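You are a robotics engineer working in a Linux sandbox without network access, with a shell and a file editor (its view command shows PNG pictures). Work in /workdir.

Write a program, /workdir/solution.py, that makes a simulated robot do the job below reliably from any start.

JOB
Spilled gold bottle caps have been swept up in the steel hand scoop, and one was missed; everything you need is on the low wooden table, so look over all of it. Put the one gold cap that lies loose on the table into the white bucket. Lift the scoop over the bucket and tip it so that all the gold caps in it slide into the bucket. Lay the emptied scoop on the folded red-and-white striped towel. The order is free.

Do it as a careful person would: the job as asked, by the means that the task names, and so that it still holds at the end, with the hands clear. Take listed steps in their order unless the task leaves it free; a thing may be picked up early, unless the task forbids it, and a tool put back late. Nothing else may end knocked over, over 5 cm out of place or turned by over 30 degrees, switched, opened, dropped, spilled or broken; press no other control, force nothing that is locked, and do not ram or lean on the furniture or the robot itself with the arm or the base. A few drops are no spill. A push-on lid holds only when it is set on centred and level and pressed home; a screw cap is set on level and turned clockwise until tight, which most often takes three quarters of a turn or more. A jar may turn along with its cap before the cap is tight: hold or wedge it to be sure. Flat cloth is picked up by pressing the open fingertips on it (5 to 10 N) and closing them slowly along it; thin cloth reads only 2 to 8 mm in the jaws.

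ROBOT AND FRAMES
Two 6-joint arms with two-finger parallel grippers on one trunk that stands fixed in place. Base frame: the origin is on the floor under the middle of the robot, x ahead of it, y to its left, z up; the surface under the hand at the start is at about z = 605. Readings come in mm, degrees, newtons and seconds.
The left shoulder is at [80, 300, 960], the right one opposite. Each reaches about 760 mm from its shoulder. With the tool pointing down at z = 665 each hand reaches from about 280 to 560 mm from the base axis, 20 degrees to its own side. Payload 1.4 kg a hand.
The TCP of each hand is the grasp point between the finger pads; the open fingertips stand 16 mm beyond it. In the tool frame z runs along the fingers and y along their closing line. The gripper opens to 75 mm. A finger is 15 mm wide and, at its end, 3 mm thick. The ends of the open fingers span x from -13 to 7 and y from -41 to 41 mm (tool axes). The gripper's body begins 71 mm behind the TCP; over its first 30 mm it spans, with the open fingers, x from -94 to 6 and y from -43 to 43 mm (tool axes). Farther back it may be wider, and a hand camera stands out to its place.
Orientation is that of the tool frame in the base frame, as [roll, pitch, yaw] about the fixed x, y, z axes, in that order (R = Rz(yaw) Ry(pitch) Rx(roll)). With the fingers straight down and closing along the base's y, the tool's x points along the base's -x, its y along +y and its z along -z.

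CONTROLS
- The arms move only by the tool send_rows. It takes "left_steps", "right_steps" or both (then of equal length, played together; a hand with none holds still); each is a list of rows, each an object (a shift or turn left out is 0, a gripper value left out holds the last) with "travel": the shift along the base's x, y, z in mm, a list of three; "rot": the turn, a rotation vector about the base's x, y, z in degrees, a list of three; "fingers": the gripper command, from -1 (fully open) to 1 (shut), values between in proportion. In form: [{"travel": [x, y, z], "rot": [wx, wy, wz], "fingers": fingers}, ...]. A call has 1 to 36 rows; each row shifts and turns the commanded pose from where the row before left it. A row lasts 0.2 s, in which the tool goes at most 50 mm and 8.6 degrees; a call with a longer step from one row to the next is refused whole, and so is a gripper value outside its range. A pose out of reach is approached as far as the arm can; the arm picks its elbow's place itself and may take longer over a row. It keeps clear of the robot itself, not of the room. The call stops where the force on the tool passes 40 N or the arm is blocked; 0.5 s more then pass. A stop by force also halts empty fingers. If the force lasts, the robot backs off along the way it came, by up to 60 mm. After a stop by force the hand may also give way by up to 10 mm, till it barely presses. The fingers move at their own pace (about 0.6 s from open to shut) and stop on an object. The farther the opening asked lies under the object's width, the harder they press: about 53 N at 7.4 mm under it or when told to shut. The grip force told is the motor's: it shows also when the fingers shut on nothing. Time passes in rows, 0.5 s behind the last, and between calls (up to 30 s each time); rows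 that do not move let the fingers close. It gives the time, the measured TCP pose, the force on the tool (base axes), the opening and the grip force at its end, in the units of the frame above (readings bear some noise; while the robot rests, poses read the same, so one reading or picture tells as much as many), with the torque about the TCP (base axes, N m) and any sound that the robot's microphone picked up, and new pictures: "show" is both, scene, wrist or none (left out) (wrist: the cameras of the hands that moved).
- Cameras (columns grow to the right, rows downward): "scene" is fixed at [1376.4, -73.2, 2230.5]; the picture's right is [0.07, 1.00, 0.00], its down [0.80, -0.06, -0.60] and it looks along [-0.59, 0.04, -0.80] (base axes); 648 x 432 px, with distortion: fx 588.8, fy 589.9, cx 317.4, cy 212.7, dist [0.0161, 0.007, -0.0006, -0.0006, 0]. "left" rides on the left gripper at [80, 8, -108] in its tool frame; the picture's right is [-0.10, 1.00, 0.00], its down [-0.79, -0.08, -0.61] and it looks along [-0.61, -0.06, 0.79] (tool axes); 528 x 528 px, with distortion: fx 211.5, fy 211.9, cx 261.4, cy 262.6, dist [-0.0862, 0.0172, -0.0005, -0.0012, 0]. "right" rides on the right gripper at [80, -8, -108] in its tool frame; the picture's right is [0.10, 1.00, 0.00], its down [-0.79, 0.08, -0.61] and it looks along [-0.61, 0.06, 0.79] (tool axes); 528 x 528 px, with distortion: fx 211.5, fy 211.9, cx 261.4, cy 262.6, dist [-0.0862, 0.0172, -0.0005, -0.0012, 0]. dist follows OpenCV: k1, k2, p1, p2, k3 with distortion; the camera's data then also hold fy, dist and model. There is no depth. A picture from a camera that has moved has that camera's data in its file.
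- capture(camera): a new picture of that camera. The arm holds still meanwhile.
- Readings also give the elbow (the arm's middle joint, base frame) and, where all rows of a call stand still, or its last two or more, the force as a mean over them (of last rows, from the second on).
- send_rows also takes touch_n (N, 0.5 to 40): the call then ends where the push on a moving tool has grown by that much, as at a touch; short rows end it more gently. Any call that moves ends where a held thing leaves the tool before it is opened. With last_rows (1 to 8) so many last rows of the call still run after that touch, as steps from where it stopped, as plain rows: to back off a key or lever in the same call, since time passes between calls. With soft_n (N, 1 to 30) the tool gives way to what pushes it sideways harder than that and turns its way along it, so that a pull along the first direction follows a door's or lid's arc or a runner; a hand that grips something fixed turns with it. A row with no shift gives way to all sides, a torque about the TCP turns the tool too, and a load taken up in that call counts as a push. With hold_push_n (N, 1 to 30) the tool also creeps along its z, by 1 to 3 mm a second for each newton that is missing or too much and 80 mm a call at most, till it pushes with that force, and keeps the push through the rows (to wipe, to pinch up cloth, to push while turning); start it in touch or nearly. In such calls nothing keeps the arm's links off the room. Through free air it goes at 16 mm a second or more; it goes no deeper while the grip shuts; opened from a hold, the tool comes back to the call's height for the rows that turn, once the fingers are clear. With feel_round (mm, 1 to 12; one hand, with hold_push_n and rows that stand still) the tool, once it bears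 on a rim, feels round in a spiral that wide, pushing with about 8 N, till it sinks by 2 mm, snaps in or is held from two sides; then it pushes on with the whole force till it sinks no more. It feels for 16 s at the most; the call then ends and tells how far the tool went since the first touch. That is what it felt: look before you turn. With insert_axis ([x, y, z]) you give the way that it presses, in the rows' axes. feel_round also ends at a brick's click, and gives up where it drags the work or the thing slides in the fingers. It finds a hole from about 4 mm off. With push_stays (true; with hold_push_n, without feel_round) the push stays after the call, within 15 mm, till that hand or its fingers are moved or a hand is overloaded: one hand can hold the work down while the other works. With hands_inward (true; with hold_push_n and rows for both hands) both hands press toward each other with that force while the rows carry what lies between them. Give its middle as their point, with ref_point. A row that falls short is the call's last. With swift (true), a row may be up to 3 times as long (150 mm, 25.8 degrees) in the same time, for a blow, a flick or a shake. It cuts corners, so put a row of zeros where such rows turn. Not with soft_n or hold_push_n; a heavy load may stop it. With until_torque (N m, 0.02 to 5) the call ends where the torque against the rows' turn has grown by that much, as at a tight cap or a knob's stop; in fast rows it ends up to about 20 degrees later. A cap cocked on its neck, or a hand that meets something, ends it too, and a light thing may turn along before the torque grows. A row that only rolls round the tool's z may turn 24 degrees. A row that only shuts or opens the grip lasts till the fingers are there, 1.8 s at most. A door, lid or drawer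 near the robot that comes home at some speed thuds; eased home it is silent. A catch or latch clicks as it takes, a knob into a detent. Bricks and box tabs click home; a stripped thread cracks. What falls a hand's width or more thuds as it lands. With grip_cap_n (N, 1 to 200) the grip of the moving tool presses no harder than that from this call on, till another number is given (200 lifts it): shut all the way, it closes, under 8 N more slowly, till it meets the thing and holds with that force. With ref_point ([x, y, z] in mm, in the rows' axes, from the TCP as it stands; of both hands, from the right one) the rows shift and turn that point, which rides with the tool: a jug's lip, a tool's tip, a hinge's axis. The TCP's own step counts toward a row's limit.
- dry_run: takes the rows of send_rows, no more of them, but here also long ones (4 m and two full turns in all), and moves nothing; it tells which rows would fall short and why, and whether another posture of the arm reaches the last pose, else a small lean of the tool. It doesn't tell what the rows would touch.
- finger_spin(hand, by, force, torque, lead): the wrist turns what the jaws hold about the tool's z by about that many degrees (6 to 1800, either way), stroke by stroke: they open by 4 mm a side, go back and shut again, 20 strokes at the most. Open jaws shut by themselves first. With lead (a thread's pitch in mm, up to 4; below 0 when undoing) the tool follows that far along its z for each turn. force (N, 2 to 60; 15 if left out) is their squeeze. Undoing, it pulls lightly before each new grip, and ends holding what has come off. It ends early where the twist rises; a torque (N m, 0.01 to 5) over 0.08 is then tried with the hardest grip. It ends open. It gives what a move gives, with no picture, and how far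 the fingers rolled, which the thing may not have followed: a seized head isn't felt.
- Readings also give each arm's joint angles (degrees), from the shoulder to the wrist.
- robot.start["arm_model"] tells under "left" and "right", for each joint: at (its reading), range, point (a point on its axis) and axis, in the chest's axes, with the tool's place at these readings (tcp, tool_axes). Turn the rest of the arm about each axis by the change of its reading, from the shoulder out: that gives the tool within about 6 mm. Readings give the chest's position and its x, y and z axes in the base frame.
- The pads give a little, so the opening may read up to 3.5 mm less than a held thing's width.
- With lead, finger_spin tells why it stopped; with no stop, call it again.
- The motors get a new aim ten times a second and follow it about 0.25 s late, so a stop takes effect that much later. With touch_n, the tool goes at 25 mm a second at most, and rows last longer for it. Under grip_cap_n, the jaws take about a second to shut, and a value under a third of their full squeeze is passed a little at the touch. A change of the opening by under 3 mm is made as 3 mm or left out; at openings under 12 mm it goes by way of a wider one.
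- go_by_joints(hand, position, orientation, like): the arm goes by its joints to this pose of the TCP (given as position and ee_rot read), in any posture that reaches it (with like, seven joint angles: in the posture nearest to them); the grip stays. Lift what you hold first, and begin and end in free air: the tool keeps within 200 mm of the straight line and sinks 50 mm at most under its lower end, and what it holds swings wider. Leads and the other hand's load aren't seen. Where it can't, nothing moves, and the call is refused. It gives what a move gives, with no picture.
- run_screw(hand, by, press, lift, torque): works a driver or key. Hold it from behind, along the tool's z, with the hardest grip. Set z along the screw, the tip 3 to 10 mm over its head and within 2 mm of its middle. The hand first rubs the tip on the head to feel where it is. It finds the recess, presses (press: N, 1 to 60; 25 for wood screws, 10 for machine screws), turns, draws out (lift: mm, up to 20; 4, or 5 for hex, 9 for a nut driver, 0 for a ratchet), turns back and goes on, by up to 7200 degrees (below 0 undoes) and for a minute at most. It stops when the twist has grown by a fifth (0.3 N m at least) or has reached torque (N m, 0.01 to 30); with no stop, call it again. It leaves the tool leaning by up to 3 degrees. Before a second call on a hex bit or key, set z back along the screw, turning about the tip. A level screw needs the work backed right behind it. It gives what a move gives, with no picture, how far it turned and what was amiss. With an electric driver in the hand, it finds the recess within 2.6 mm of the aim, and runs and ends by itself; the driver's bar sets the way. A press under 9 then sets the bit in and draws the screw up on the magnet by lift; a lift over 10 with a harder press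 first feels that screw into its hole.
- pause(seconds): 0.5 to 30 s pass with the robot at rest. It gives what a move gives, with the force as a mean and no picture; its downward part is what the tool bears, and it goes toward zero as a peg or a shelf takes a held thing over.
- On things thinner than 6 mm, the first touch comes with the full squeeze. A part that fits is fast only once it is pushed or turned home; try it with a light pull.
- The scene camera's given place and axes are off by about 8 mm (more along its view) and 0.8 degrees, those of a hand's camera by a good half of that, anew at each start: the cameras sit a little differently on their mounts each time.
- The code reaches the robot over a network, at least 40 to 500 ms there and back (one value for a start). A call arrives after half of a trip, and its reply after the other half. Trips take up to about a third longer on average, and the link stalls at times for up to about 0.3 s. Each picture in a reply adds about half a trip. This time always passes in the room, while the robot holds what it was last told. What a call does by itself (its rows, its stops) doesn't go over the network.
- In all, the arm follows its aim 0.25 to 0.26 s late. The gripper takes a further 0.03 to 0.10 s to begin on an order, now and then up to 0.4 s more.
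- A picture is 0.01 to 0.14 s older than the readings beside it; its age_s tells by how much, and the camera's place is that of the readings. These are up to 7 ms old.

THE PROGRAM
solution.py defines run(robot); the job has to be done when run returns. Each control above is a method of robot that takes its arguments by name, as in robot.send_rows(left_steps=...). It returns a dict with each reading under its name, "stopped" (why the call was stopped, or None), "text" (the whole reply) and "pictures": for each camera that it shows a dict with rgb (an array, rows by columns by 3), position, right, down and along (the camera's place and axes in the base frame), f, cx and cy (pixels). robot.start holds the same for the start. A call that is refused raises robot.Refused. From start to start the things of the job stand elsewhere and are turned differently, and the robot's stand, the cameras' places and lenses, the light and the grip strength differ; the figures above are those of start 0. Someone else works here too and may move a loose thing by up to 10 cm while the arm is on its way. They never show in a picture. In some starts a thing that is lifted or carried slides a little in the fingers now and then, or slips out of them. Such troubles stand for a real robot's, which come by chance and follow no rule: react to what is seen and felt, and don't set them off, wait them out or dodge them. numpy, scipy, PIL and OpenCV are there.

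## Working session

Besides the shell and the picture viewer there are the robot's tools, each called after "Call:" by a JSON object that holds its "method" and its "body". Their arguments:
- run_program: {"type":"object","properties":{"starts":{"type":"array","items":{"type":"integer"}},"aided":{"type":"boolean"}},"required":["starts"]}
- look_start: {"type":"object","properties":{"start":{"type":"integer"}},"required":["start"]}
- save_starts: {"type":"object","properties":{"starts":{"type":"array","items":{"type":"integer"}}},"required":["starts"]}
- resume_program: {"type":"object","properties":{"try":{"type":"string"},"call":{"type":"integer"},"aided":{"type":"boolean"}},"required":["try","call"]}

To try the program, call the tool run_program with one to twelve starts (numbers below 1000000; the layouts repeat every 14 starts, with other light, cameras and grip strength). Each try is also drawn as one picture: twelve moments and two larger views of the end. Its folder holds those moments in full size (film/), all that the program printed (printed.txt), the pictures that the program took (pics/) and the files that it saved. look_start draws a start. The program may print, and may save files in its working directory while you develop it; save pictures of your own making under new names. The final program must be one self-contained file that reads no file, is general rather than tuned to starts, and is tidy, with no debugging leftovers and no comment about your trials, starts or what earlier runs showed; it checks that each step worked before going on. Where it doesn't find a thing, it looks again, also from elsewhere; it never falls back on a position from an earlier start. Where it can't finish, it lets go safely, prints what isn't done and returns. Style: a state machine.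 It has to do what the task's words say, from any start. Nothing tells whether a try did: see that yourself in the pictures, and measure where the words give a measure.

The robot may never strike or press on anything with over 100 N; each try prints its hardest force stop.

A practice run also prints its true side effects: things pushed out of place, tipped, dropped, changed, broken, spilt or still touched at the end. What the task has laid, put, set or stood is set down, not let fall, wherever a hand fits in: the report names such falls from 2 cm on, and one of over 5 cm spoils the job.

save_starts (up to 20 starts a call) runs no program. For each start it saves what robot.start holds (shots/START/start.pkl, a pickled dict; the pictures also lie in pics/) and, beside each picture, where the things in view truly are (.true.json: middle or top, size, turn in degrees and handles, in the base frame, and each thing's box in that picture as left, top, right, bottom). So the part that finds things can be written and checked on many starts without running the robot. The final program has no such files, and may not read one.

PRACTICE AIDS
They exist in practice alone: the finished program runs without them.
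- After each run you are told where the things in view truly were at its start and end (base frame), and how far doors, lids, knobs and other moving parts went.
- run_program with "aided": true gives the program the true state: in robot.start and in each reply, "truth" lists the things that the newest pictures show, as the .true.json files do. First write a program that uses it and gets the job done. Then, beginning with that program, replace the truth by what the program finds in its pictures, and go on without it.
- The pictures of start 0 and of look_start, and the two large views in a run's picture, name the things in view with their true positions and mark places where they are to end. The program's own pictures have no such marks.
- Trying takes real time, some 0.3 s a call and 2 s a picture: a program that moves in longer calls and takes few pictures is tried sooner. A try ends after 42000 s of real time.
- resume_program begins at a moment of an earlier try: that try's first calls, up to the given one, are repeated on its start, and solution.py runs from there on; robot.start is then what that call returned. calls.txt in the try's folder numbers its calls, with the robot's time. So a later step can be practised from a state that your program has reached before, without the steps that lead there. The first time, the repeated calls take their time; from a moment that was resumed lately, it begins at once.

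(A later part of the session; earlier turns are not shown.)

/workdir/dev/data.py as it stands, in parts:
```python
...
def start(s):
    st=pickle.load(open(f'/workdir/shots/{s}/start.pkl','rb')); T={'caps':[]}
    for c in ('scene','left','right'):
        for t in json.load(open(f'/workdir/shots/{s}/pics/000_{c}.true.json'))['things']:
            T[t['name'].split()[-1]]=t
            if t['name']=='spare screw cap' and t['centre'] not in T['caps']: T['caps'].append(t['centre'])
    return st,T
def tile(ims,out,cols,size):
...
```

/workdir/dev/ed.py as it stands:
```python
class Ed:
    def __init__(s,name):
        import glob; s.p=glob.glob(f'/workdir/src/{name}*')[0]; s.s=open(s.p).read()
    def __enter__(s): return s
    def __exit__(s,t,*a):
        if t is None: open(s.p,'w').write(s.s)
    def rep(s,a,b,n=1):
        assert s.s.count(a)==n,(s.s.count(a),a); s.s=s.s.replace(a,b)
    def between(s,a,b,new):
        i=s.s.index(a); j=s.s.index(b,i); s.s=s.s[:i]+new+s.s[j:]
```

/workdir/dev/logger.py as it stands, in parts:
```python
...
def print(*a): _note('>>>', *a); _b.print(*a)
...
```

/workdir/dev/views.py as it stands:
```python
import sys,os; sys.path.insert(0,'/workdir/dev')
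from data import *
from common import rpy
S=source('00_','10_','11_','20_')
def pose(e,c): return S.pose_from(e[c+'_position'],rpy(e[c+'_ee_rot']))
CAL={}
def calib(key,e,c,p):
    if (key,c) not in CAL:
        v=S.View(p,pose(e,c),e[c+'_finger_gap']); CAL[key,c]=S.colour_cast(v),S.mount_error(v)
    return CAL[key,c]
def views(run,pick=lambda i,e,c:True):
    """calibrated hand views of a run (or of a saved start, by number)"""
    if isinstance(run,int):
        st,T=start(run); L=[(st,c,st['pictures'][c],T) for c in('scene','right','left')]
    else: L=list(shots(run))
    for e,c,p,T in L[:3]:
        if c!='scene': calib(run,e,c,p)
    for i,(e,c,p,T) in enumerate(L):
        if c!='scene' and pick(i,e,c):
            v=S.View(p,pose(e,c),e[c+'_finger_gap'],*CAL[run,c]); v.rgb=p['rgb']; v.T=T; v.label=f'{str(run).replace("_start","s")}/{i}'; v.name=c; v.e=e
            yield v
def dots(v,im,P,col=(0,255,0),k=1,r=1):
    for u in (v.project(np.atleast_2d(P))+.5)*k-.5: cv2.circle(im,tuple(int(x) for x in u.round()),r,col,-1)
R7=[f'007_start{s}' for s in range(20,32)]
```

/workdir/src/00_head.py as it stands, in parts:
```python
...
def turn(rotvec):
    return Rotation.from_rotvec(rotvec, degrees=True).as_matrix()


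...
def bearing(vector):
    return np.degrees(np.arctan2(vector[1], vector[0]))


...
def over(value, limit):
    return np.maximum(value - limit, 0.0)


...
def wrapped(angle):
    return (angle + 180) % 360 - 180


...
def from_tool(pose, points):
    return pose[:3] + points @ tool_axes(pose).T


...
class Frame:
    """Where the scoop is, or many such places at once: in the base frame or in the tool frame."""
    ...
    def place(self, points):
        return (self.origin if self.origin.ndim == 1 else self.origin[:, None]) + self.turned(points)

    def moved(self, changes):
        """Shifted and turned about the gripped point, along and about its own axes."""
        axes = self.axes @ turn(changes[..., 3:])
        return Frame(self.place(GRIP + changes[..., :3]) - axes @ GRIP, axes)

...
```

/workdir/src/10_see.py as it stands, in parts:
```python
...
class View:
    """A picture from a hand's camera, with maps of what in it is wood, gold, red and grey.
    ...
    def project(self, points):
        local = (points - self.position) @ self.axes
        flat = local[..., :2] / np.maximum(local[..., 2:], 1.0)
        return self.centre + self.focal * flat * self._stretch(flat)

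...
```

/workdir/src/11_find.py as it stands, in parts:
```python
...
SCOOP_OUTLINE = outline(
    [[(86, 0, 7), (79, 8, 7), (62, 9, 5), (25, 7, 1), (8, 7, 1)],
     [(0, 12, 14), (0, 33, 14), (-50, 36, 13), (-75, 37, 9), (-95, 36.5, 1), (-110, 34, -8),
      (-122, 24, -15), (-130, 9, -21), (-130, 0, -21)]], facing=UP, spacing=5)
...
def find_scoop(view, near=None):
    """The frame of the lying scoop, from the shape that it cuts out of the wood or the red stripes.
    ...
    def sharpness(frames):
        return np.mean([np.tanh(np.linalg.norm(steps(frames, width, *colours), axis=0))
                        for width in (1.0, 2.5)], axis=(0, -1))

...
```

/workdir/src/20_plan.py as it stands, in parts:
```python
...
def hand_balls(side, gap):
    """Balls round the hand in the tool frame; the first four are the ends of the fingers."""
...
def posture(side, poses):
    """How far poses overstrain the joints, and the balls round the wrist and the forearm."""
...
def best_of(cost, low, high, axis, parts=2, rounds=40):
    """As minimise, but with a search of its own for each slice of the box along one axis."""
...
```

Call:
{"method": "run_program", "body": {"starts": [56,57,58,59,60,61,62,63,64,65,66,69], "aided": true}}

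```text
start 56: the program ran to its end; ended at 362 s after 233 calls; force stops 0; side effects: spare cap on the floor; picture: runs/013_start56/film.png
truly, at the start (base frame, mm): spare screw cap middle [353.0, -267.0, 613.0], turned -49.0 degrees; bucket middle [550.0, -50.0, 737.0], turned -90.0 degrees; flour scoop middle [500.0, 260.0, 626.0], turned 0.0 degrees; spare screw cap middle [500.0, 258.0, 622.0], turned -90.0 degrees; spare screw cap middle [464.0, 259.0, 621.0], turned -90.0 degrees; folded tea towel middle [390.0, 120.0, 613.0], turned -90.0 degrees; bucket handle middle [417.0, -50.0, 843.0], turned to 93.0 degrees (shut 93.0, open -93.0)
truly, at the end (base frame, mm): bucket middle [550.0, -50.0, 737.0], turned -90.0 degrees; flour scoop middle [393.0, 137.0, 642.0], turned 60.0 degrees; spare screw cap middle [-111.0, 225.0, 16.0], turned 110.0 degrees; folded tea towel middle [386.0, 119.0, 613.0], turned -88.0 degrees; bucket handle middle [417.0, -50.0, 843.0], turned to 93.0 degrees (shut 93.0, open -93.0)
truly, parts that move: bucket handle turns from 93 (shut) to -93 (open) degrees: 93 at the start, 93 to 93 on the way, 93 at the end
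POUR: dropped
The job is done.

start 57: the program ran to its end; ended at 525 s after 256 calls; force stops 0; side effects: none; picture: runs/013_start57/film.png
truly, at the start (base frame, mm): spare screw cap middle [444.0, -321.0, 613.0], turned -10.0 degrees; bucket middle [500.0, -100.0, 737.0], turned -90.0 degrees; flour scoop middle [450.0, 210.0, 626.0], turned 0.0 degrees; spare screw cap middle [450.0, 208.0, 622.0], turned -90.0 degrees; spare screw cap middle [414.0, 209.0, 621.0], turned -90.0 degrees; folded tea towel middle [340.0, 70.0, 613.0], turned -90.0 degrees; bucket handle middle [367.0, -100.0, 843.0], turned to 93.0 degrees (shut 93.0, open -93.0)
truly, at the end (base frame, mm): bucket middle [499.0, -98.0, 737.0], turned -89.0 degrees; flour scoop middle [343.0, 77.0, 642.0], turned 59.0 degrees; folded tea towel middle [340.0, 70.0, 613.0], turned -90.0 degrees; bucket handle middle [366.0, -101.0, 843.0], turned to 93.0 degrees (shut 93.0, open -93.0)
truly, parts that move: bucket handle turns from 93 (shut) to -93 (open) degrees: 93 at the start, 93 to 93 on the way, 93 at the end
POUR: stopped in row 6 (left hand): the held thing left the tool
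PICK_SCOOP: the fingers are not round it
The job is done.

start 58: the program ran to its end; ended at 562 s after 301 calls; force stops 0; side effects: spare cap on the floor; picture: runs/013_start58/film.png
truly, at the start (base frame, mm): spare screw cap middle [389.0, -207.0, 613.0], turned -135.0 degrees; bucket middle [500.0, 0.0, 737.0], turned -90.0 degrees; flour scoop middle [450.0, 310.0, 626.0], turned 0.0 degrees; spare screw cap middle [450.0, 308.0, 622.0], turned -90.0 degrees; spare screw cap middle [414.0, 309.0, 621.0], turned -90.0 degrees; folded tea towel middle [340.0, 170.0, 613.0], turned -90.0 degrees; bucket handle middle [367.0, 0.0, 843.0], turned to 93.0 degrees (shut 93.0, open -93.0)
truly, at the end (base frame, mm): bucket middle [559.0, -79.0, 737.0], turned -100.0 degrees; flour scoop middle [348.0, 161.0, 643.0], turned 45.0 degrees; spare screw cap middle [1025.0, 745.0, 16.0], turned -178.0 degrees; folded tea towel middle [344.0, 160.0, 613.0], turned -90.0 degrees; bucket handle middle [429.0, -56.0, 843.0], turned to 93.0 degrees (shut 93.0, open -93.0)
truly, parts that move: bucket handle turns from 93 (shut) to -93 (open) degrees: 93 at the start, 93 to 93 on the way, 93 at the end
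PICK_SCOOP: the fingers are not round it
POUR: dropped
PICK_CAP: the fingers did not close on it
The job is done.

start 59: the program ran to its end; ended at 280 s after 151 calls; force stops 0; side effects: none; picture: runs/013_start59/film.png
truly, at the start (base frame, mm): spare screw cap middle [365.0, -329.0, 613.0], turned 62.0 degrees; bucket middle [511.0, -127.0, 737.0], turned -4.0 degrees; flour scoop middle [450.0, 260.0, 626.0], turned 0.0 degrees; spare screw cap middle [450.0, 258.0, 622.0], turned -90.0 degrees; spare screw cap middle [414.0, 259.0, 621.0], turned -90.0 degrees; folded tea towel middle [340.0, 120.0, 613.0], turned -90.0 degrees; bucket handle middle [501.0, -259.0, 843.0], turned to 93.0 degrees (shut 93.0, open -93.0)
truly, at the end (base frame, mm): bucket middle [512.0, -127.0, 737.0], turned -4.0 degrees; flour scoop middle [351.0, 116.0, 642.0], turned 30.0 degrees; folded tea towel middle [342.0, 118.0, 613.0], turned -89.0 degrees; bucket handle middle [502.0, -259.0, 843.0], turned to 93.0 degrees (shut 93.0, open -93.0)
truly, parts that move: bucket handle turns from 93 (shut) to -93 (open) degrees: 93 at the start, 93 to 93 on the way, 93 at the end
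LAY_SCOOP: dropped
The job is done.

start 60: the program ran to its end; ended at 274 s after 143 calls; force stops 0; side effects: none; picture: runs/013_start60/film.png
truly, at the start (base frame, mm): spare screw cap middle [501.0, -229.0, 613.0], turned 133.0 degrees; bucket middle [500.0, -50.0, 737.0], turned -90.0 degrees; flour scoop middle [450.0, 260.0, 626.0], turned 0.0 degrees; spare screw cap middle [450.0, 258.0, 622.0], turned -90.0 degrees; spare screw cap middle [414.0, 259.0, 621.0], turned -90.0 degrees; folded tea towel middle [340.0, 120.0, 613.0], turned -90.0 degrees; bucket handle middle [367.0, -50.0, 843.0], turned to 93.0 degrees (shut 93.0, open -93.0)
truly, at the end (base frame, mm): bucket middle [501.0, -50.0, 737.0], turned -90.0 degrees; flour scoop middle [343.0, 127.0, 642.0], turned 44.0 degrees; folded tea towel middle [340.0, 120.0, 613.0], turned -90.0 degrees; bucket handle middle [368.0, -50.0, 843.0], turned to 93.0 degrees (shut 93.0, open -93.0)
truly, parts that move: bucket handle turns from 93 (shut) to -93 (open) degrees: 93 at the start, 93 to 93 on the way, 93 at the end
PUT_CAP: moved cap
The job is done.

start 61: the program ran to its end; ended at 421 s after 262 calls; force stops 0; side effects: none; picture: runs/013_start61/film.png
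truly, at the start (base frame, mm): spare screw cap middle [437.0, -258.0, 613.0], turned 36.0 degrees; bucket middle [550.0, -50.0, 737.0], turned -90.0 degrees; flour scoop middle [500.0, 260.0, 626.0], turned 0.0 degrees; spare screw cap middle [500.0, 258.0, 622.0], turned -90.0 degrees; spare screw cap middle [464.0, 259.0, 621.0], turned -90.0 degrees; folded tea towel middle [390.0, 120.0, 613.0], turned -90.0 degrees; bucket handle middle [417.0, -50.0, 843.0], turned to 93.0 degrees (shut 93.0, open -93.0)
truly, at the end (base frame, mm): bucket middle [597.0, -49.0, 737.0], turned -84.0 degrees; flour scoop middle [393.0, 122.0, 642.0], turned 118.0 degrees; spare screw cap middle [423.0, 70.0, 637.0], turned 36.0 degrees; spare screw cap middle [434.0, 39.0, 635.0], turned 76.0 degrees; folded tea towel middle [390.0, 119.0, 613.0], turned -90.0 degrees; bucket handle middle [465.0, -63.0, 843.0], turned to 93.0 degrees (shut 93.0, open -93.0)
truly, parts that move: bucket handle turns from 93 (shut) to -93 (open) degrees: 93 at the start, 93 to 93 on the way, 93 at the end
PUT_CAP: the hand is held up above the bucket's floor
POUR: turned
PICK_SCOOP: the scoop is no longer there
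PICK_SCOOP: the scoop is no longer there
PICK_SCOOP: the scoop is no longer there
LAY_SCOOP: the scoop does not lie empty on the towel
PICK_SCOOP: the scoop is no longer there
Not done: the scoop is not emptied into the bucket; the scoop is not on the towel.

start 62: the program ran to its end; ended at 359 s after 204 calls; force stops 0; side effects: none; picture: runs/013_start62/film.png
truly, at the start (base frame, mm): spare screw cap middle [348.0, -255.0, 613.0], turned 3.0 degrees; bucket middle [500.0, -50.0, 737.0], turned -90.0 degrees; flour scoop middle [450.0, 260.0, 626.0], turned 0.0 degrees; spare screw cap middle [450.0, 258.0, 622.0], turned -90.0 degrees; spare screw cap middle [414.0, 259.0, 621.0], turned -90.0 degrees; folded tea towel middle [340.0, 120.0, 613.0], turned -90.0 degrees; bucket handle middle [367.0, -50.0, 843.0], turned to 93.0 degrees (shut 93.0, open -93.0)
truly, at the end (base frame, mm): spare screw cap middle [353.0, -105.0, 613.0], turned -86.0 degrees; bucket middle [500.0, -50.0, 737.0], turned -90.0 degrees; flour scoop middle [355.0, 120.0, 642.0], turned 47.0 degrees; spare screw cap middle [476.0, -65.0, 617.0], turned -45.0 degrees; spare screw cap middle [452.0, 19.0, 625.0], turned 127.0 degrees; folded tea towel middle [340.0, 120.0, 613.0], turned -90.0 degrees; bucket handle middle [367.0, -50.0, 843.0], turned to 93.0 degrees (shut 93.0, open -93.0)
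truly, parts that move: bucket handle turns from 93 (shut) to -93 (open) degrees: 93 at the start, 93 to 93 on the way, 93 at the end
PUT_CAP: dropped
PICK_CAP: the right arm cannot reach
PICK_CAP: the right arm cannot reach
PICK_CAP: the right arm cannot reach
PICK_CAP: the right arm cannot reach
PICK_CAP: the right arm cannot reach
POUR: stopped in row 6 (left hand): the held thing left the tool
Not done: a loose cap is not in the bucket.

start 63: the program ran to its end; ended at 442 s after 232 calls; force stops 0; side effects: none; picture: runs/013_start63/film.png
truly, at the start (base frame, mm): spare screw cap middle [395.0, -201.0, 613.0], turned 62.0 degrees; bucket middle [500.0, 0.0, 737.0], turned -90.0 degrees; flour scoop middle [450.0, 310.0, 626.0], turned 0.0 degrees; spare screw cap middle [450.0, 308.0, 622.0], turned -90.0 degrees; spare screw cap middle [414.0, 309.0, 621.0], turned -90.0 degrees; folded tea towel middle [340.0, 170.0, 613.0], turned -90.0 degrees; bucket handle middle [367.0, 0.0, 843.0], turned to 93.0 degrees (shut 93.0, open -93.0)
truly, at the end (base frame, mm): bucket middle [500.0, 0.0, 737.0], turned -90.0 degrees; flour scoop middle [338.0, 184.0, 643.0], turned 49.0 degrees; folded tea towel middle [338.0, 171.0, 613.0], turned -91.0 degrees; bucket handle middle [367.0, 0.0, 843.0], turned to 93.0 degrees (shut 93.0, open -93.0)
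truly, parts that move: bucket handle turns from 93 (shut) to -93 (open) degrees: 93 at the start, 93 to 93 on the way, 93 at the end
POUR: dropped
RETURN_CAP: the scoop is no longer there
The job is done.

start 64: the program ran to its end; ended at 912 s after 513 calls; force stops 0; side effects: scoop on the floor; picture: runs/013_start64/film.png
truly, at the start (base frame, mm): spare screw cap middle [317.0, -263.0, 613.0], turned -74.0 degrees; bucket middle [500.0, -50.0, 737.0], turned -90.0 degrees; flour scoop middle [450.0, 260.0, 626.0], turned 0.0 degrees; spare screw cap middle [450.0, 258.0, 622.0], turned -90.0 degrees; spare screw cap middle [414.0, 259.0, 621.0], turned -90.0 degrees; folded tea towel middle [340.0, 120.0, 613.0], turned -90.0 degrees; bucket handle middle [367.0, -50.0, 843.0], turned to 93.0 degrees (shut 93.0, open -93.0)
truly, at the end (base frame, mm): bucket middle [490.0, -47.0, 737.0], turned -88.0 degrees; folded tea towel middle [340.0, 120.0, 613.0], turned -90.0 degrees; bucket handle middle [358.0, -51.0, 843.0], turned to 93.0 degrees (shut 93.0, open -93.0)
truly, parts that move: bucket handle turns from 93 (shut) to -93 (open) degrees: 93 at the start, 93 to 93 on the way, 93 at the end
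POUR: dropped
SURVEY: the scoop is not to be seen
SURVEY: the scoop is not to be seen
SURVEY: the scoop is not to be seen
SURVEY: the scoop is not to be seen
SURVEY: the scoop is not to be seen
Not done: the scoop is not emptied into the bucket; the scoop is not on the towel.

start 65: the program ran to its end; ended at 186 s after 116 calls; force stops 0; side effects: bucket was pushed out of place; picture: runs/013_start65/film.png
truly, at the start (base frame, mm): spare screw cap middle [417.0, -272.0, 613.0], turned -173.0 degrees; bucket middle [550.0, -100.0, 737.0], turned -90.0 degrees; flour scoop middle [500.0, 210.0, 626.0], turned 0.0 degrees; spare screw cap middle [500.0, 208.0, 622.0], turned -90.0 degrees; spare screw cap middle [464.0, 209.0, 621.0], turned -90.0 degrees; folded tea towel middle [390.0, 70.0, 613.0], turned -90.0 degrees; bucket handle middle [417.0, -100.0, 843.0], turned to 93.0 degrees (shut 93.0, open -93.0)
truly, at the end (base frame, mm): bucket middle [580.0, -142.0, 737.0], turned -92.0 degrees; flour scoop middle [388.0, 70.0, 642.0], turned 43.0 degrees; folded tea towel middle [390.0, 70.0, 613.0], turned -90.0 degrees; bucket handle middle [448.0, -137.0, 843.0], turned to 93.0 degrees (shut 93.0, open -93.0)
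truly, parts that move: bucket handle turns from 93 (shut) to -93 (open) degrees: 93 at the start, 93 to 93 on the way, 93 at the end
PUT_CAP: moved bucket
The job is done.

start 66: the program ran to its end; ended at 197 s after 110 calls; force stops 0; side effects: none; picture: runs/013_start66/film.png
truly, at the start (base frame, mm): spare screw cap middle [523.0, -227.0, 613.0], turned -90.0 degrees; bucket middle [600.0, -50.0, 737.0], turned -90.0 degrees; flour scoop middle [550.0, 260.0, 626.0], turned 0.0 degrees; spare screw cap middle [550.0, 258.0, 622.0], turned -90.0 degrees; spare screw cap middle [514.0, 259.0, 621.0], turned -90.0 degrees; folded tea towel middle [440.0, 120.0, 613.0], turned -90.0 degrees; bucket handle middle [467.0, -50.0, 843.0], turned to 93.0 degrees (shut 93.0, open -93.0)
truly, at the end (base frame, mm): bucket middle [617.0, -120.0, 737.0], turned -99.0 degrees; flour scoop middle [443.0, 118.0, 642.0], turned 47.0 degrees; spare screw cap middle [526.0, -117.0, 625.0], turned 89.0 degrees; folded tea towel middle [440.0, 120.0, 613.0], turned -90.0 degrees; bucket handle middle [485.0, -99.0, 843.0], turned to 93.0 degrees (shut 93.0, open -93.0)
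truly, parts that move: bucket handle turns from 93 (shut) to -93 (open) degrees: 93 at the start, 93 to 93 on the way, 93 at the end
The job is done.

start 69: the program ran to its end; ended at 270 s after 136 calls; force stops 0; side effects: none; picture: runs/013_start69/film.png
truly, at the start (base frame, mm): spare screw cap middle [449.0, -345.0, 613.0], turned 21.0 degrees; bucket middle [500.0, -50.0, 737.0], turned -90.0 degrees; flour scoop middle [450.0, 260.0, 626.0], turned 0.0 degrees; spare screw cap middle [450.0, 258.0, 622.0], turned -90.0 degrees; spare screw cap middle [414.0, 259.0, 621.0], turned -90.0 degrees; folded tea towel middle [340.0, 120.0, 613.0], turned -90.0 degrees; bucket handle middle [367.0, -50.0, 843.0], turned to 93.0 degrees (shut 93.0, open -93.0)
truly, at the end (base frame, mm): spare screw cap middle [539.0, -70.0, 617.0], turned 175.0 degrees; bucket middle [500.0, -50.0, 737.0], turned -90.0 degrees; flour scoop middle [356.0, 122.0, 642.0], turned 46.0 degrees; spare screw cap middle [491.0, -132.0, 617.0], turned -16.0 degrees; spare screw cap middle [476.0, -73.0, 617.0], turned -15.0 degrees; folded tea towel middle [340.0, 120.0, 613.0], turned -90.0 degrees; bucket handle middle [367.0, -50.0, 843.0], turned to 93.0 degrees (shut 93.0, open -93.0)
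truly, parts that move: bucket handle turns from 93 (shut) to -93 (open) degrees: 93 at the start, 93 to 93 on the way, 93 at the end
PUT_CAP: moved cap
The job is done.
```

```bash
cd /workdir && cat > dev/ctx <<'EOF'
#!/bin/bash
# ctx RUN PATTERN BEFORE [AFTER] [COUNT]
/workdir/dev/pr $1 400 | sed "s/'//g; s/, (\[/ [/; s/ , / /g; s/, / /g; s/pick_scoop>/ps>/; s/pick_cap>/pc>/; s/grasp>approach/g>a/; s/capture //; s/find_//" | grep -v follow_bucket | grep -B$3 -A${4:-0} -m${5:-1} -- "$2" | cut -c1-${W:-170}
EOF
chmod +x dev/ctx; dev/ctx 013_start57 "left the tool" 8 9; echo; dev/ctx 013_start57 "not round" 13; echo; dev/ctx 013_start58 "not round" 13; echo; dev/ctx 013_start62 "held thing left" 5 9; echo;  W=300 dev/ctx 013_start62 "cannot reach" 5
```

```text
#80 t160.6 l ps>grasp>lower n2 [497.3 212.6 639.7 -6.6 5.2 0.1] F[-2.5 0.9 2.1] g62/0 
#81 t162.2 l ps>grasp>lower n2 [497.6 212 630.8 -6.7 5 0.1] F[-5.6 1.2 3.9] g62/0.2 
#82 t163.5 l ps>grasp>lower n2 [502.1 211.4 626.7 -6.7 5.5 0.1] F[-5 1 2.7] g62/0 
#83 t164.9 l ps>grasp>lower n2 [499.7 211.7 622.8 -6.7 5.1 0.1] F[-2.5 0.9 3.1] g62/0.1 
#84 left pic32 ps>grasp
 scoop (([473.4 211.6 623.7]) [-7.8 0 0 ]))
#85 t168.5 l ps>grasp>grip n3 [500.6 211.4 622.7 -6.7 5.1 0.1] F[-3.9 1.1 2.3] g19.6/60 
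>>> drill pour
#86 t171 l g>act n17 [497.7 212.9 700.8 -6.7 4.4 0.2] F[-1.2 0.4 0.1] g0/42.2 STOP in row 6 (left hand): the held thing left the tool; the commanded p 
>>> POUR: stopped in row 6 (left hand): the held thing left the tool
#87 t174.9 l recover>retreat n14 [506.1 215.7 937.7 -6.6 5.8 -0.1] F[-6.2 0.3 -1.5] g0/42.5 
#88 pause recover>rest
#89 t178.1 l recover>release>open n2 [505.5 215.9 933.5 -6.8 5.4 0 ] F[-0.3 0.7 -1.1] g62/0 
#90 t180.9 l survey>search>look_for>travel n9 [332.1 329.7 959.8 -0.2 4.8 0.3] F[3.6 -0.5 -0.3] g62/0 
#91 left pic33 survey>search>look_for
 truth {scoop: ([445 210 626] 1 0) caps: [[525 -140 617] [444 210 621] [409 208 621]]}
 bucket [440.8 -99.1]
#92 left pic34 survey>look_for

 scoop (([469.8 217.1 628.5]) [-5.5 0 0 ]))
#133 t270.7 l ps>g>a n8 [500.6 213.9 667.6 -5.2 5.1 0.2] F[-1.3 -0.3 0.3] g62/0.2 
#134 left pic54 ps>g>a
 scoop (([465.2 215.1 624.5]) [-5.6 0 0 ]))
#135 t273.9 l ps>g>a n3 [499.3 212.5 662.3 -5.5 5.5 0.1] F[2.9 -0.8 1.5] g62/0.1 
#136 t275.3 l ps>grasp>lower n2 [498.4 212.5 657.2 -5.6 6 0.1] F[1.3 0.2 2] g62/0.1 
#137 t276.6 l ps>grasp>lower n2 [495 212.3 649.5 -5.6 5.9 0.1] F[0.2 0.5 1.6] g62/0 
#138 t278 l ps>grasp>lower n2 [489.9 213 638.6 -5.7 5 0.2] F[-4.9 1.8 2.6] g62/0.1 
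#139 t279.6 l ps>grasp>lower n2 [495.9 211.6 632 -5.6 5.4 0.1] F[-8.9 1.2 5] g62/0 
#140 t280.9 l ps>grasp>lower n2 [494.7 211.7 627.6 -5.7 5.1 0.2] F[-4.8 1.5 3] g62/0 
#141 t282.3 l ps>grasp>lower n2 [494.6 212.2 624.3 -5.6 5.1 0.2] F[-7.6 1.7 4.7] g62/0.1 
#142 left pic55 ps>grasp
 scoop (([475.4 211.8 624.5]) [-6.7 0 0 ]))
>>> PICK_SCOOP: the fingers are not round it

 scoop (([478.5 314.7 627.5]) [-0.6 0 0 ]))
#64 t125.3 l ps>g>a n8 [507.7 313.3 665.3 -1 4.9 0.1] F[-6.4 -0.9 2.1] g62/0 
#65 left pic26 ps>g>a
 scoop (([471.4 314.3 623.7]) [-1. 0. 0]))
#66 t128.2 l ps>g>a n3 [501 313.8 657.4 -0.9 4.7 0 ] F[2.5 -0.5 -0.2] g62/0 
#67 t129.4 l ps>grasp>lower n2 [503.5 314 654.4 -0.9 5.3 0 ] F[-1.7 -0.4 2.4] g62/0.2 
#68 t130.7 l ps>grasp>lower n2 [500.8 313.9 645.5 -0.9 5 0 ] F[-4.9 -0.1 3.3] g62/0.1 
#69 t132 l ps>grasp>lower n2 [500.2 313.7 637 -0.9 4.9 0 ] F[-3.5 -0.2 2.3] g62/0.1 
#70 t133.2 l ps>grasp>lower n2 [501 313.7 630.6 -0.9 4.9 0 ] F[-6.8 -0.6 3.5] g62/0.1 
#71 t134.5 l ps>grasp>lower n2 [502.3 313.9 626.5 -0.9 5 0 ] F[-4 -0.7 2.6] g62/0 
#72 t135.8 l ps>grasp>lower n2 [502.8 313.7 623 -0.9 5.2 0 ] F[-3.4 0.6 2.9] g62/0.1 
#73 left pic27 ps>grasp
 scoop (([489.1 313.3 624 ]) [-2.2 0 0 ]))
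>>> PICK_SCOOP: the fingers are not round it

#139 t249.5 l ps>grasp>lower n2 [497.4 262.3 634.1 0.6 5.1 0.2] F[-4.6 0.2 2.6] g61.9/0.1 
#140 t250.5 l ps>grasp>lower n2 [498.7 262 629.5 0.6 5.2 0.1] F[-6.3 1.1 3.3] g61.9/0 
#141 left pic52 ps>grasp
 scoop (([468.2 261.5 628.1]) [-0.3 0 0 ]))
#142 t253.3 l ps>grasp>grip n3 [500.3 261.6 629.3 0.6 5.3 0.1] F[0.9 0.1 0.8] g19/52 
#143 t254.9 l pour>retreat n18 [498.9 261 697.6 0.5 4.7 0.2] F[1.3 -0.8 -1.6] g0/40.2 STOP in row 6 (left hand): the held thing left the tool; the commanded p 
>>> POUR: stopped in row 6 (left hand): the held thing left the tool
#144 t258.4 l recover>retreat n14 [498.1 258.9 933.2 0.4 4.8 0.1] F[-5.7 1.2 -2.7] g0/39.7 
#145 pause recover>rest
#146 t261 l recover>release>open n2 [497.7 258.4 934.7 0.8 4.8 0.1] F[-2.7 0.4 -0.4] g62.2/0.1 
#147 t263.3 l survey>search>look_for>travel n8 [330.3 329.2 960.2 0.5 4.6 0.2] F[4.4 -0.4 1.9] g62.2/0.1 
#148 left pic53 survey>search>look_for
 truth {scoop: ([442 258 626] -1 0) caps: [[353 -105 613] [444 257 621] [405 257 621]]}
 bucket [496.7 -43 ]
#149 left pic54 survey>look_for

#46 t75 r pc>open n2 [451.4 -70.8 952.6 29.8 18.1 0.3] F[-4.7 -2.6 -2.5] g61.9/0 
#47 t80 r pc>g>a>travel n18 [ 273.4 -127.9 932.9 133.4 -25.9 -13 ] F[0.6 -1 -0.6] g61.9/0.1 
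 bucket [495.4 -41.3]
#49 t82.2 r pc>g>a n8 [ 274.9 -126 868.4 133.6 -25.7 -13.8] F[-0.3 0.4 2.7] g61.9/0.1 ["right hand out of reach approached as far as the arm can: row 4 (row 4: the arm would meet the robots body; short by 21 mm and 0 degrees)"]
#50 t83.1 r pc>g>a n4 [ 274.9 -126.1 868.4 133.6 -25.7 -13.8] F[-0.1 -0.6 2] g61.9/0.1 ["right hand out of reach approached as far as the arm can: row 1 (row 1: the arm would meet the robots body; short by 34 mm and 0 degrees)"]
>>> PICK_CAP: the right arm cannot reach
```

```bash
cd /workdir && dev/ctx 013_start61 "held up" 22 22
```

```text
#24 t36.1 r pc>grasp>lower n2 [ 433 -256.5 643 -32 -0.2 0.1] F[-2.3 -0.4 2.9] g62/0 
#25 t37.2 r pc>grasp>lower n2 [ 433.5 -256.4 636.2 -32 -0.2 0.2] F[-3.4 -0.2 3.7] g62/0 
#26 t38.3 r pc>grasp>lower n2 [ 434.9 -256.4 627.2 -32 -0.2 0.1] F[-5.6 -0.3 4] g62/0.1 
#27 t39.4 r pc>grasp>lower n2 [ 435.7 -256.2 620.9 -32 -0.3 0.1] F[-3.4 0.4 4] g62/0 
#28 t40.4 r pc>grasp>lower n2 [ 435.6 -256.1 620.6 -32 -0.4 0 ] F[-4.3 0.5 7.6] g62/0.3 
#29 t41.5 r pc>grasp>lower n2 [ 435.7 -255.7 621.1 -31.9 -0.4 0 ] F[3.4 -1 0.2] g62/0.1 
#30 right pic13 pc>grasp
 cap [ 437.4 -259 613 ]
#31 t45.2 r pc>grasp>grip n3 [ 435.6 -256.7 620.8 -31.8 -0.2 -0.1] F[-2.8 -0.8 4.1] g31.8/16.7 
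#32 t48.6 r put_cap>retreat n12 [ 424.1 -256.2 930.6 -32.4 -0.8 -0.4] F[-5.1 0.3 -3.6] g31.8/16.1 
#33 t57 r put_cap>approach>travel n27 [639.9 -67.6 936.5 140.5 -11.7 -26 ] F[11.5 4.5 2.2] g31.7/16.7 
 truth {caps: [[642 -63 931] [500 258 622] [464 259 621]]}
 bucket [645.6 -50.8]
#35 right pic15 put_cap>approach
 bucket [614.1 -56.6]
#36 t59.8 r put_cap>approach n3 [638.1 -67.4 931.3 140.5 -11.4 -25.5] F[3 1.2 0.5] g31.7/16.2 
#37 t64.4 r put_cap n17 [635.8 -48 687.7 139.8 -3 -21.5] F[-12.7 -6.2 3.5] g31.7/15.9 
#38 t66 r put_cap>lower n2 [635.1 -48.9 684.1 139.8 -3.1 -21.6] F[0.3 1 1.4] g31.7/16.7 
#39 t67.1 r put_cap>lower n2 [631.5 -51.4 674.9 139.5 -2.6 -21.5] F[2.8 2.1 0.4] g31.7/16.4 
#40 t68.2 r put_cap>lower n2 [629.8 -52.9 671.4 139.4 -2.1 -21.2] F[-4.8 -1.3 3] g31.7/16.7 
#41 t69.2 r put_cap>lower n2 [631 -52.4 670.5 139.3 -1.8 -21.5] F[-12.5 -5 6.3] g31.7/15.7 
#42 t70.3 r put_cap>lower n2 [623.7 -56.2 667 139.1 -1.2 -20.1] F[10.1 5.5 -3.1] g31.7/15.9 
>>> PUT_CAP: the hand is held up above the buckets floor
#43 t74.2 r recover>retreat n16 [636.4 -66.3 925.7 140.2 -11.3 -24.9] F[-3.7 -1.7 -2.4] g31.6/16.2 
#44 pause recover>rest
#45 t80.2 r recover>measure_bucket>travel n19 [517.1 -98.8 948.8 24 17.4 0 ] F[7.6 3.3 1.9] g31.6/16 
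#46 right pic16 recover>measure_bucket
 truth {bucket: ([613 -51 737] -89 0) caps: [[519 -94 938] [500 258 622] [464 259 621]]}
 bucket [604.1 -56.1]
#47 t86.5 r put_cap>approach>travel n19 [624.2 -69.3 934.1 141 -12.4 -21.7] F[1.6 0.3 0.8] g31.6/16.5 
 truth {caps: [[628 -66 927] [500 258 622] [464 259 621]]}
 bucket [638.7 -50.8]
#49 right pic18 put_cap>approach
 bucket [610.8 -54.3]
#50 t89.3 r put_cap>approach n3 [626.3 -68 939.1 141 -12.7 -22.2] F[-7 -3.8 -2.1] g31.6/16.3 
#51 t93.4 r put_cap n17 [629.7 -48.8 684.7 140.1 -5.6 -17.9] F[0.8 0.6 0.9] g31.6/16.3 
#52 t94.5 r put_cap>lower n2 [627.7 -50.1 676.5 140.1 -5.5 -17.8] F[-0.5 0.3 2.1] g31.6/16.6 
#53 t95.7 r put_cap>lower n2 [624.7 -51.5 667.5 140 -4.5 -17.3] F[-7.3 -3.4 4] g31.6/15.8 
#54 t97 r put_cap>lower n2 [624.6 -52 665.3 140.3 -4.1 -17.8] F[4.9 3.6 1.8] g31.6/16.6 
#55 t98 r put_cap>lower n2 [622.7 -53.3 660.8 140.3 -4.3 -18.2] F[9.4 5 -1] g31.6/16.6 
#56 t99.1 r put_cap>lower n2 [621.4 -53.8 657.2 140.3 -4 -18.4] F[1.6 1.3 2.8] g31.6/16 
#57 t100.1 r put_cap>lower n2 [616.6 -58.6 647.3 140.3 -3.3 -17.7] F[-12.5 -5 7.2] g31.6/15.9 
#58 t101.2 r put_cap>lower n2 [615.1 -58.2 644.5 140.2 -2.7 -17.6] F[3.5 2.2 1.1] g31.6/16.4 
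#59 t102.3 r put_cap>lower n2 [614 -61.3 640.5 140.1 -2.6 -17.4] F[1.1 0.4 2.1] g31.6/16.2 
#60 t103.5 r put_cap>release>open n2 [612.6 -61.5 638 139.9 -2.2 -17 ] F[-5.5 -1.8 4.9] g41.6/0.1 
```

```bash
cd /workdir && python3 - <<'EOF'
import sys; sys.path.insert(0,'/workdir/dev')
from views import *
p=np.array([274.9,-126,868.4,133.6,-25.7,-13.8])
st,c,r=S.posture(-1,p[None]); b=S.hand_balls(-1,62); c=np.vstack([c[0],S.from_tool(p,b[:,:3])]); r=np.r_[r,b[:,3]]
k=np.argsort(c[:,0]-r)[:14]; print(np.c_[c[k],r[k]].round().astype(int).tolist())
ims=[]
for run,idx in (('013_start57',(55,)),('013_start58',(27,))):
    for v in views(run,lambda i,e,c:i in idx):
        s=S.find_scoop(v); im=(v.rgb*(.6+.4*v.clear[...,None])).astype(np.uint8); dots(v,im,s.place(S.SCOOP_OUTLINE[0])); ims.append((v.label,im[100:360,135:395])); print(s.origin)
st,T=start(6); pic=st['pictures']['scene']; v=S.View(pic,np.array([0,0,0,0,0,0.]),0); im=cv2.resize(pic['rgb'],None,fx=2,fy=2)
for x in (100,130,160):
    for z in(900,930,960): dots(v,im,np.array([[x,y,z] for y in(-380,-100,0,100,380)]),k=2,r=2,col={100:(255,0,0),130:(0,255,0),160:(0,128,255)}[x])
u=v.project(np.array([60,0,930.]))*2; ims.append(('scene',im[max(0,int(u[1])-260):int(u[1])+260,int(u[0])-360:int(u[0])+360]))
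tile(ims,'/tmp/o.png',3,500)
EOF
dev/pr 013_start61 400 | grep -B3 "no longer" | grep -E "capture|truth" | cut -c1-150; dev/pr 013_start63 400 | grep -B3 "no longer" | cut -c1-170; grep -h "robot's body" runs/*/trace.txt | cut -c1-110 | sort | uniq | awk '{print $3,$4,$6,$7,$8,$9,$10,$11,$12}' | head
```

```text
[[120, -178, 1217, 30], [126, -167, 1201, 30], [132, -155, 1186, 30], [137, -144, 1170, 30], [143, -133, 1154, 30], [148, -121, 1139, 30], [154, -110, 1123, 30], [159, -99, 1108, 30], [164, -66, 1069, 33], [165, -88, 1092, 30], [167, -63, 1012, 31], [174, -69, 1040, 38], [176, -67, 994, 31], [182, -75, 1069, 33]]
[464.8 212.8 624.3]
[490.8 312.9 622.6]
#119 capture left pic41 pick_scoop>grasp
 truth {'scoop': ([504, 240, 626], 91, 2), 'caps': [[615, -57, 617], [504, 240, 621], [505, 204, 621]]}
#149 capture left pic52 pick_scoop>grasp
 truth {'scoop': ([508, 236, 626], 87, 9), 'caps': [[615, -57, 617], [510, 236, 622], [509, 200, 622]]}
#177 capture left pic63 pick_scoop>grasp
#253 capture left pic91 pick_scoop>grasp
 truth {'scoop': ([390, 121, 639], 118, 9), 'towel': ([390, 119, 612], -90, 0), 'caps': [[615, -57, 617], [420, 69, 635], [432, 38, 632]]}
 find_bucket [509.2 1.7]
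#115 capture left pic41 return_cap>approach
 find_scoop None
>>> RETURN_CAP: the scoop is no longer there
r pick_cap>grasp>approach [ 276.8 -128. 868. 137.2 -25.1 -13.9]
r pick_cap>grasp>approach [ 276.7 -128.1 868. 137.2 -25.1 -13.9]
r pick_cap>grasp>approach [ 274.9 -126. 868.4 133.6 -25.7 -13.8]
r pick_cap>grasp>approach [ 274.9 -126.1 868.4 133.6 -25.7 -13.8]
r pick_cap>grasp>approach [ 274.2 -130.1 870.4 134.7 -26.9 -13.2]
r pick_cap>grasp>approach [ 274.2 -130.2 870.4 134.7 -26.9 -13.2]
r pick_cap>grasp>approach [ 273. -126.7 870.8 135.5 -26.6 -13.2]
r pick_cap>grasp>approach [ 272.8 -126.6 870.8 135.6 -26.6 -13.2]
r pick_cap>grasp>approach [ 272.3 -123.2 871.8 133.7 -27.6 -13.8]
r pick_cap>grasp>approach [ 272.7 -123.7 871.5 133.8 -27.7 -13.7]
```

View /tmp/o.png

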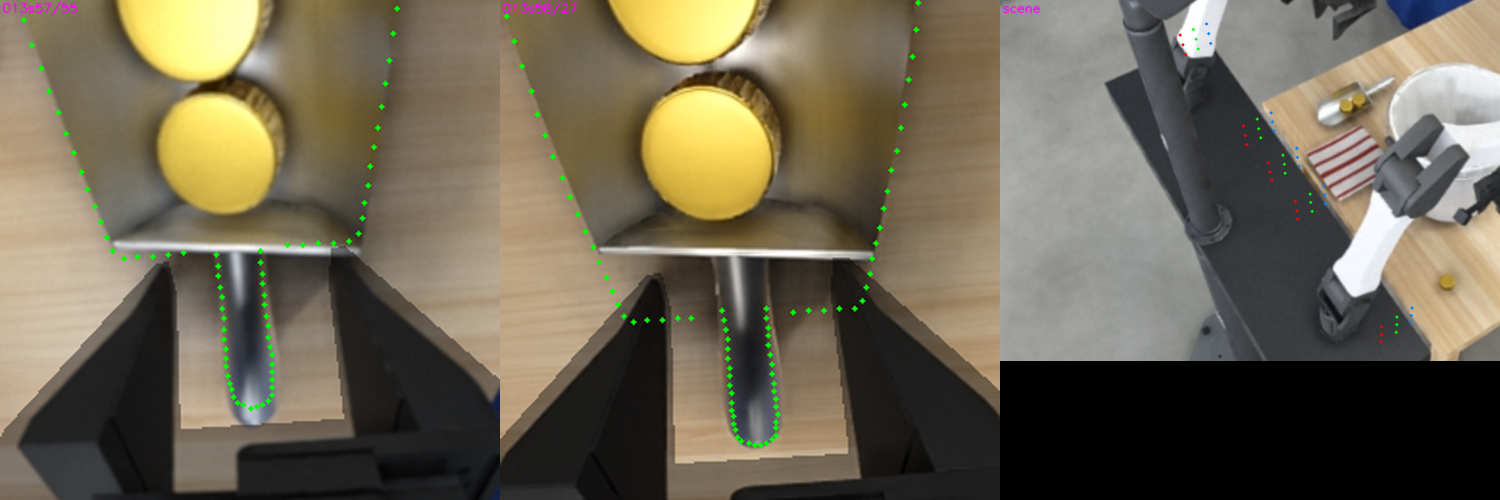

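```bash
cd /workdir && python3 - <<'EOF'
import sys; sys.path.insert(0,'dev')
from ed import Ed
with Ed('11') as e:
    e.rep("[[(86, 0, 7), (79, 8, 7), (62, 9, 5)","[[(88, 0, 13), (81, 8, 10), (62, 9, 5)")
    e.rep("+ 3e-4 * changes[:, Z] ** 2","+ changes[:, 2:4] ** 2 @ [3e-4, 4e-5]")
    e.rep('''    play = np.array([25, 9, 10, 0, 0, 8])
    scoop = rough.moved(best_of(cost, -play, play, axis=X, parts=4, rounds=20))''','''    play = np.array([25, 9, 10, 24, 0, 8])
    change = best_of(cost, -play, play, axis=X, parts=4, rounds=25)
    scoop = rough.moved(change)''')
    e.rep("    return scoop if outlined and stands_out and plain else None","    DEBUG[:] = scoop, change[3], sharpness(scoop), in_sight, outlined, stands_out, plain, lift\n    return rough.moved(change * WITHOUT_ROLL) if outlined and stands_out and plain else None")
    e.rep("change * [1, 1, 1, 0, 1, 1]","change * WITHOUT_ROLL")
    e.rep("\n\ndef from_above","WITHOUT_ROLL = np.array([1, 1, 1, 0, 1, 1])\nDEBUG = []\n\n\ndef from_above")
with Ed('20') as e:
    e.rep("ELBOW_CRANK = np.radians(13.76)\n","ELBOW_CRANK = np.radians(13.76)\nCHEST_FRONT, CHEST_TOP = 140.0, 1000.0\n")
    e.rep('''        if self.bucket is not None:
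            inside''','''        from_chest = np.hypot(over(centres[..., X], CHEST_FRONT), over(centres[..., Z], CHEST_TOP))
        strain += over(radii + 15, from_chest).max(1)
        if self.bucket is not None:
            inside''')
    e.rep("the strain on the joints and the room left round the arm.","how far it is beyond the robot's limits, and the room left round the arm.")
EOF
cat > dev/t_scoop_z.py <<'EOF'
import sys; sys.path.insert(0,'/workdir/dev')
from views import *
from multiprocessing import Pool
def one(run):
    o=[];ims=[]
    for v in views(run,lambda i,e,c: e['tag'].endswith(('pick_scoop>grasp','pick_scoop>grasp>approach','return_cap>approach'))):
        t=v.T['scoop']; r=S.find_scoop(v,S.Frame(None,S.turn(t['yaw']*S.UP))); s,roll,sh,si,*ok=S.DEBUG
        if v.pose[2]>740 and o: o.append('|')
        o.append('%.0f,%.0f,y%.0f,r%.0f'%(s.origin[0],s.origin[2],S.wrapped(S.bearing(s.axes[:,0])-t['yaw']),roll)+('' if r else ' NONE(%.2f %.2f %s)'%(sh,si,[int(k) for k in ok])))
        if not r: im=v.rgb.copy(); dots(v,im,s.place(S.SCOOP_OUTLINE[0])); ims.append((v.label,im))
    return run[:3]+run[-2:]+' '+' '.join(o),ims
if __name__=='__main__':
    runs=[d.split('/')[-1] for a in sys.argv[1:] for d in sorted(glob.glob('/workdir/runs/'+a))]
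    with Pool(2) as p: R=p.map(one,runs,1)
    print('\n'.join(r[0] for r in R)); ims=sum((r[1] for r in R),[])
    if ims: tile(ims[-4:],'/tmp/o.png',4,370)
EOF
OMP_NUM_THREADS=1 python3 dev/t_scoop_z.py '013_start5[678]' '013_start6[13]' '012_start4[04]'
```

```text
01356 516,631,y-4,r9 521,628,y-4,r2 521,628,y-5,r3 | 547,631,y-5,r-6 551,632,y-5,r-11 | 550,631,y-4,r-4 | 549,632,y-4,r-2 552,630,y-4,r-3 552,629,y-4,r-6
01357 473,631,y-6,r7 | 475,629,y-6,r9 471,626,y-6,r3 471,626,y-7,r9 | 472,628,y-6,r7 | 469,630,y-6,r9 466,627,y-7,r8 465,626,y-7,r8 | 472,627,y-6,r8 | 470,629,y-6,r8 466,628,y-6,r9 465,626,y-7,r9
01358 478,629,y-0,r10 473,627,y-1,r11 469,628,y-1,r14 | 479,626,y-0,r8 473,626,y-1,r8 469,627,y-0,r13 | 459,635,y0,r-10 | 450,638,y2,r-15 | 455,628,y-0,r-3 449,630,y0,r-7 445,630,y0,r-9
01361 535,631,y3,r8 526,629,y2,r8 542,624,y1,r-8 | 504,638,y2,r0 498,634,y3,r9 500,626,y2,r3 NONE(0.33 0.43 [0, 1, 1, 0]) | 511,638,y2,r2 504,633,y2,r8 506,621,y1,r-18 | 521,638,y3,r1 514,632,y3,r7 509,627,y3,r11 | 521,638,y3,r3 514,636,y4,r15 509,625,y2,r3 | 377,650,y3,r12 380,645,y0,r-8 NONE(0.56 1.00 [1, 0, 1, 15]) 369,636,y-4,r-6
01363 466,628,y1,r4 469,628,y0,r5 470,627,y-1,r2 | 343,642,y7,r9 NONE(0.40 0.85 [1, 1, 0, 15]) | 467,632,y1,r-5 467,631,y0,r-3 468,630,y1,r-2
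01240 508,631,y-0,r7 516,631,y-0,r2 515,628,y-0,r-1 | 544,629,y-0,r-6 | 544,632,y0,r-6 550,631,y0,r-8 548,627,y1,r-9 | 523,630,y-0,r-5 | 524,633,y-0,r-6 530,632,y-0,r-9 521,624,y1,r-6
01244 478,630,y-0,r10 473,628,y-1,r10 470,629,y-1,r13 | 478,628,y-1,r9 473,628,y-1,r11 470,628,y-1,r12 | 478,629,y-1,r9 474,627,y-1,r11 469,629,y-1,r14 | 478,630,y-1,r10 473,628,y-1,r9 471,627,y-2,r11
```

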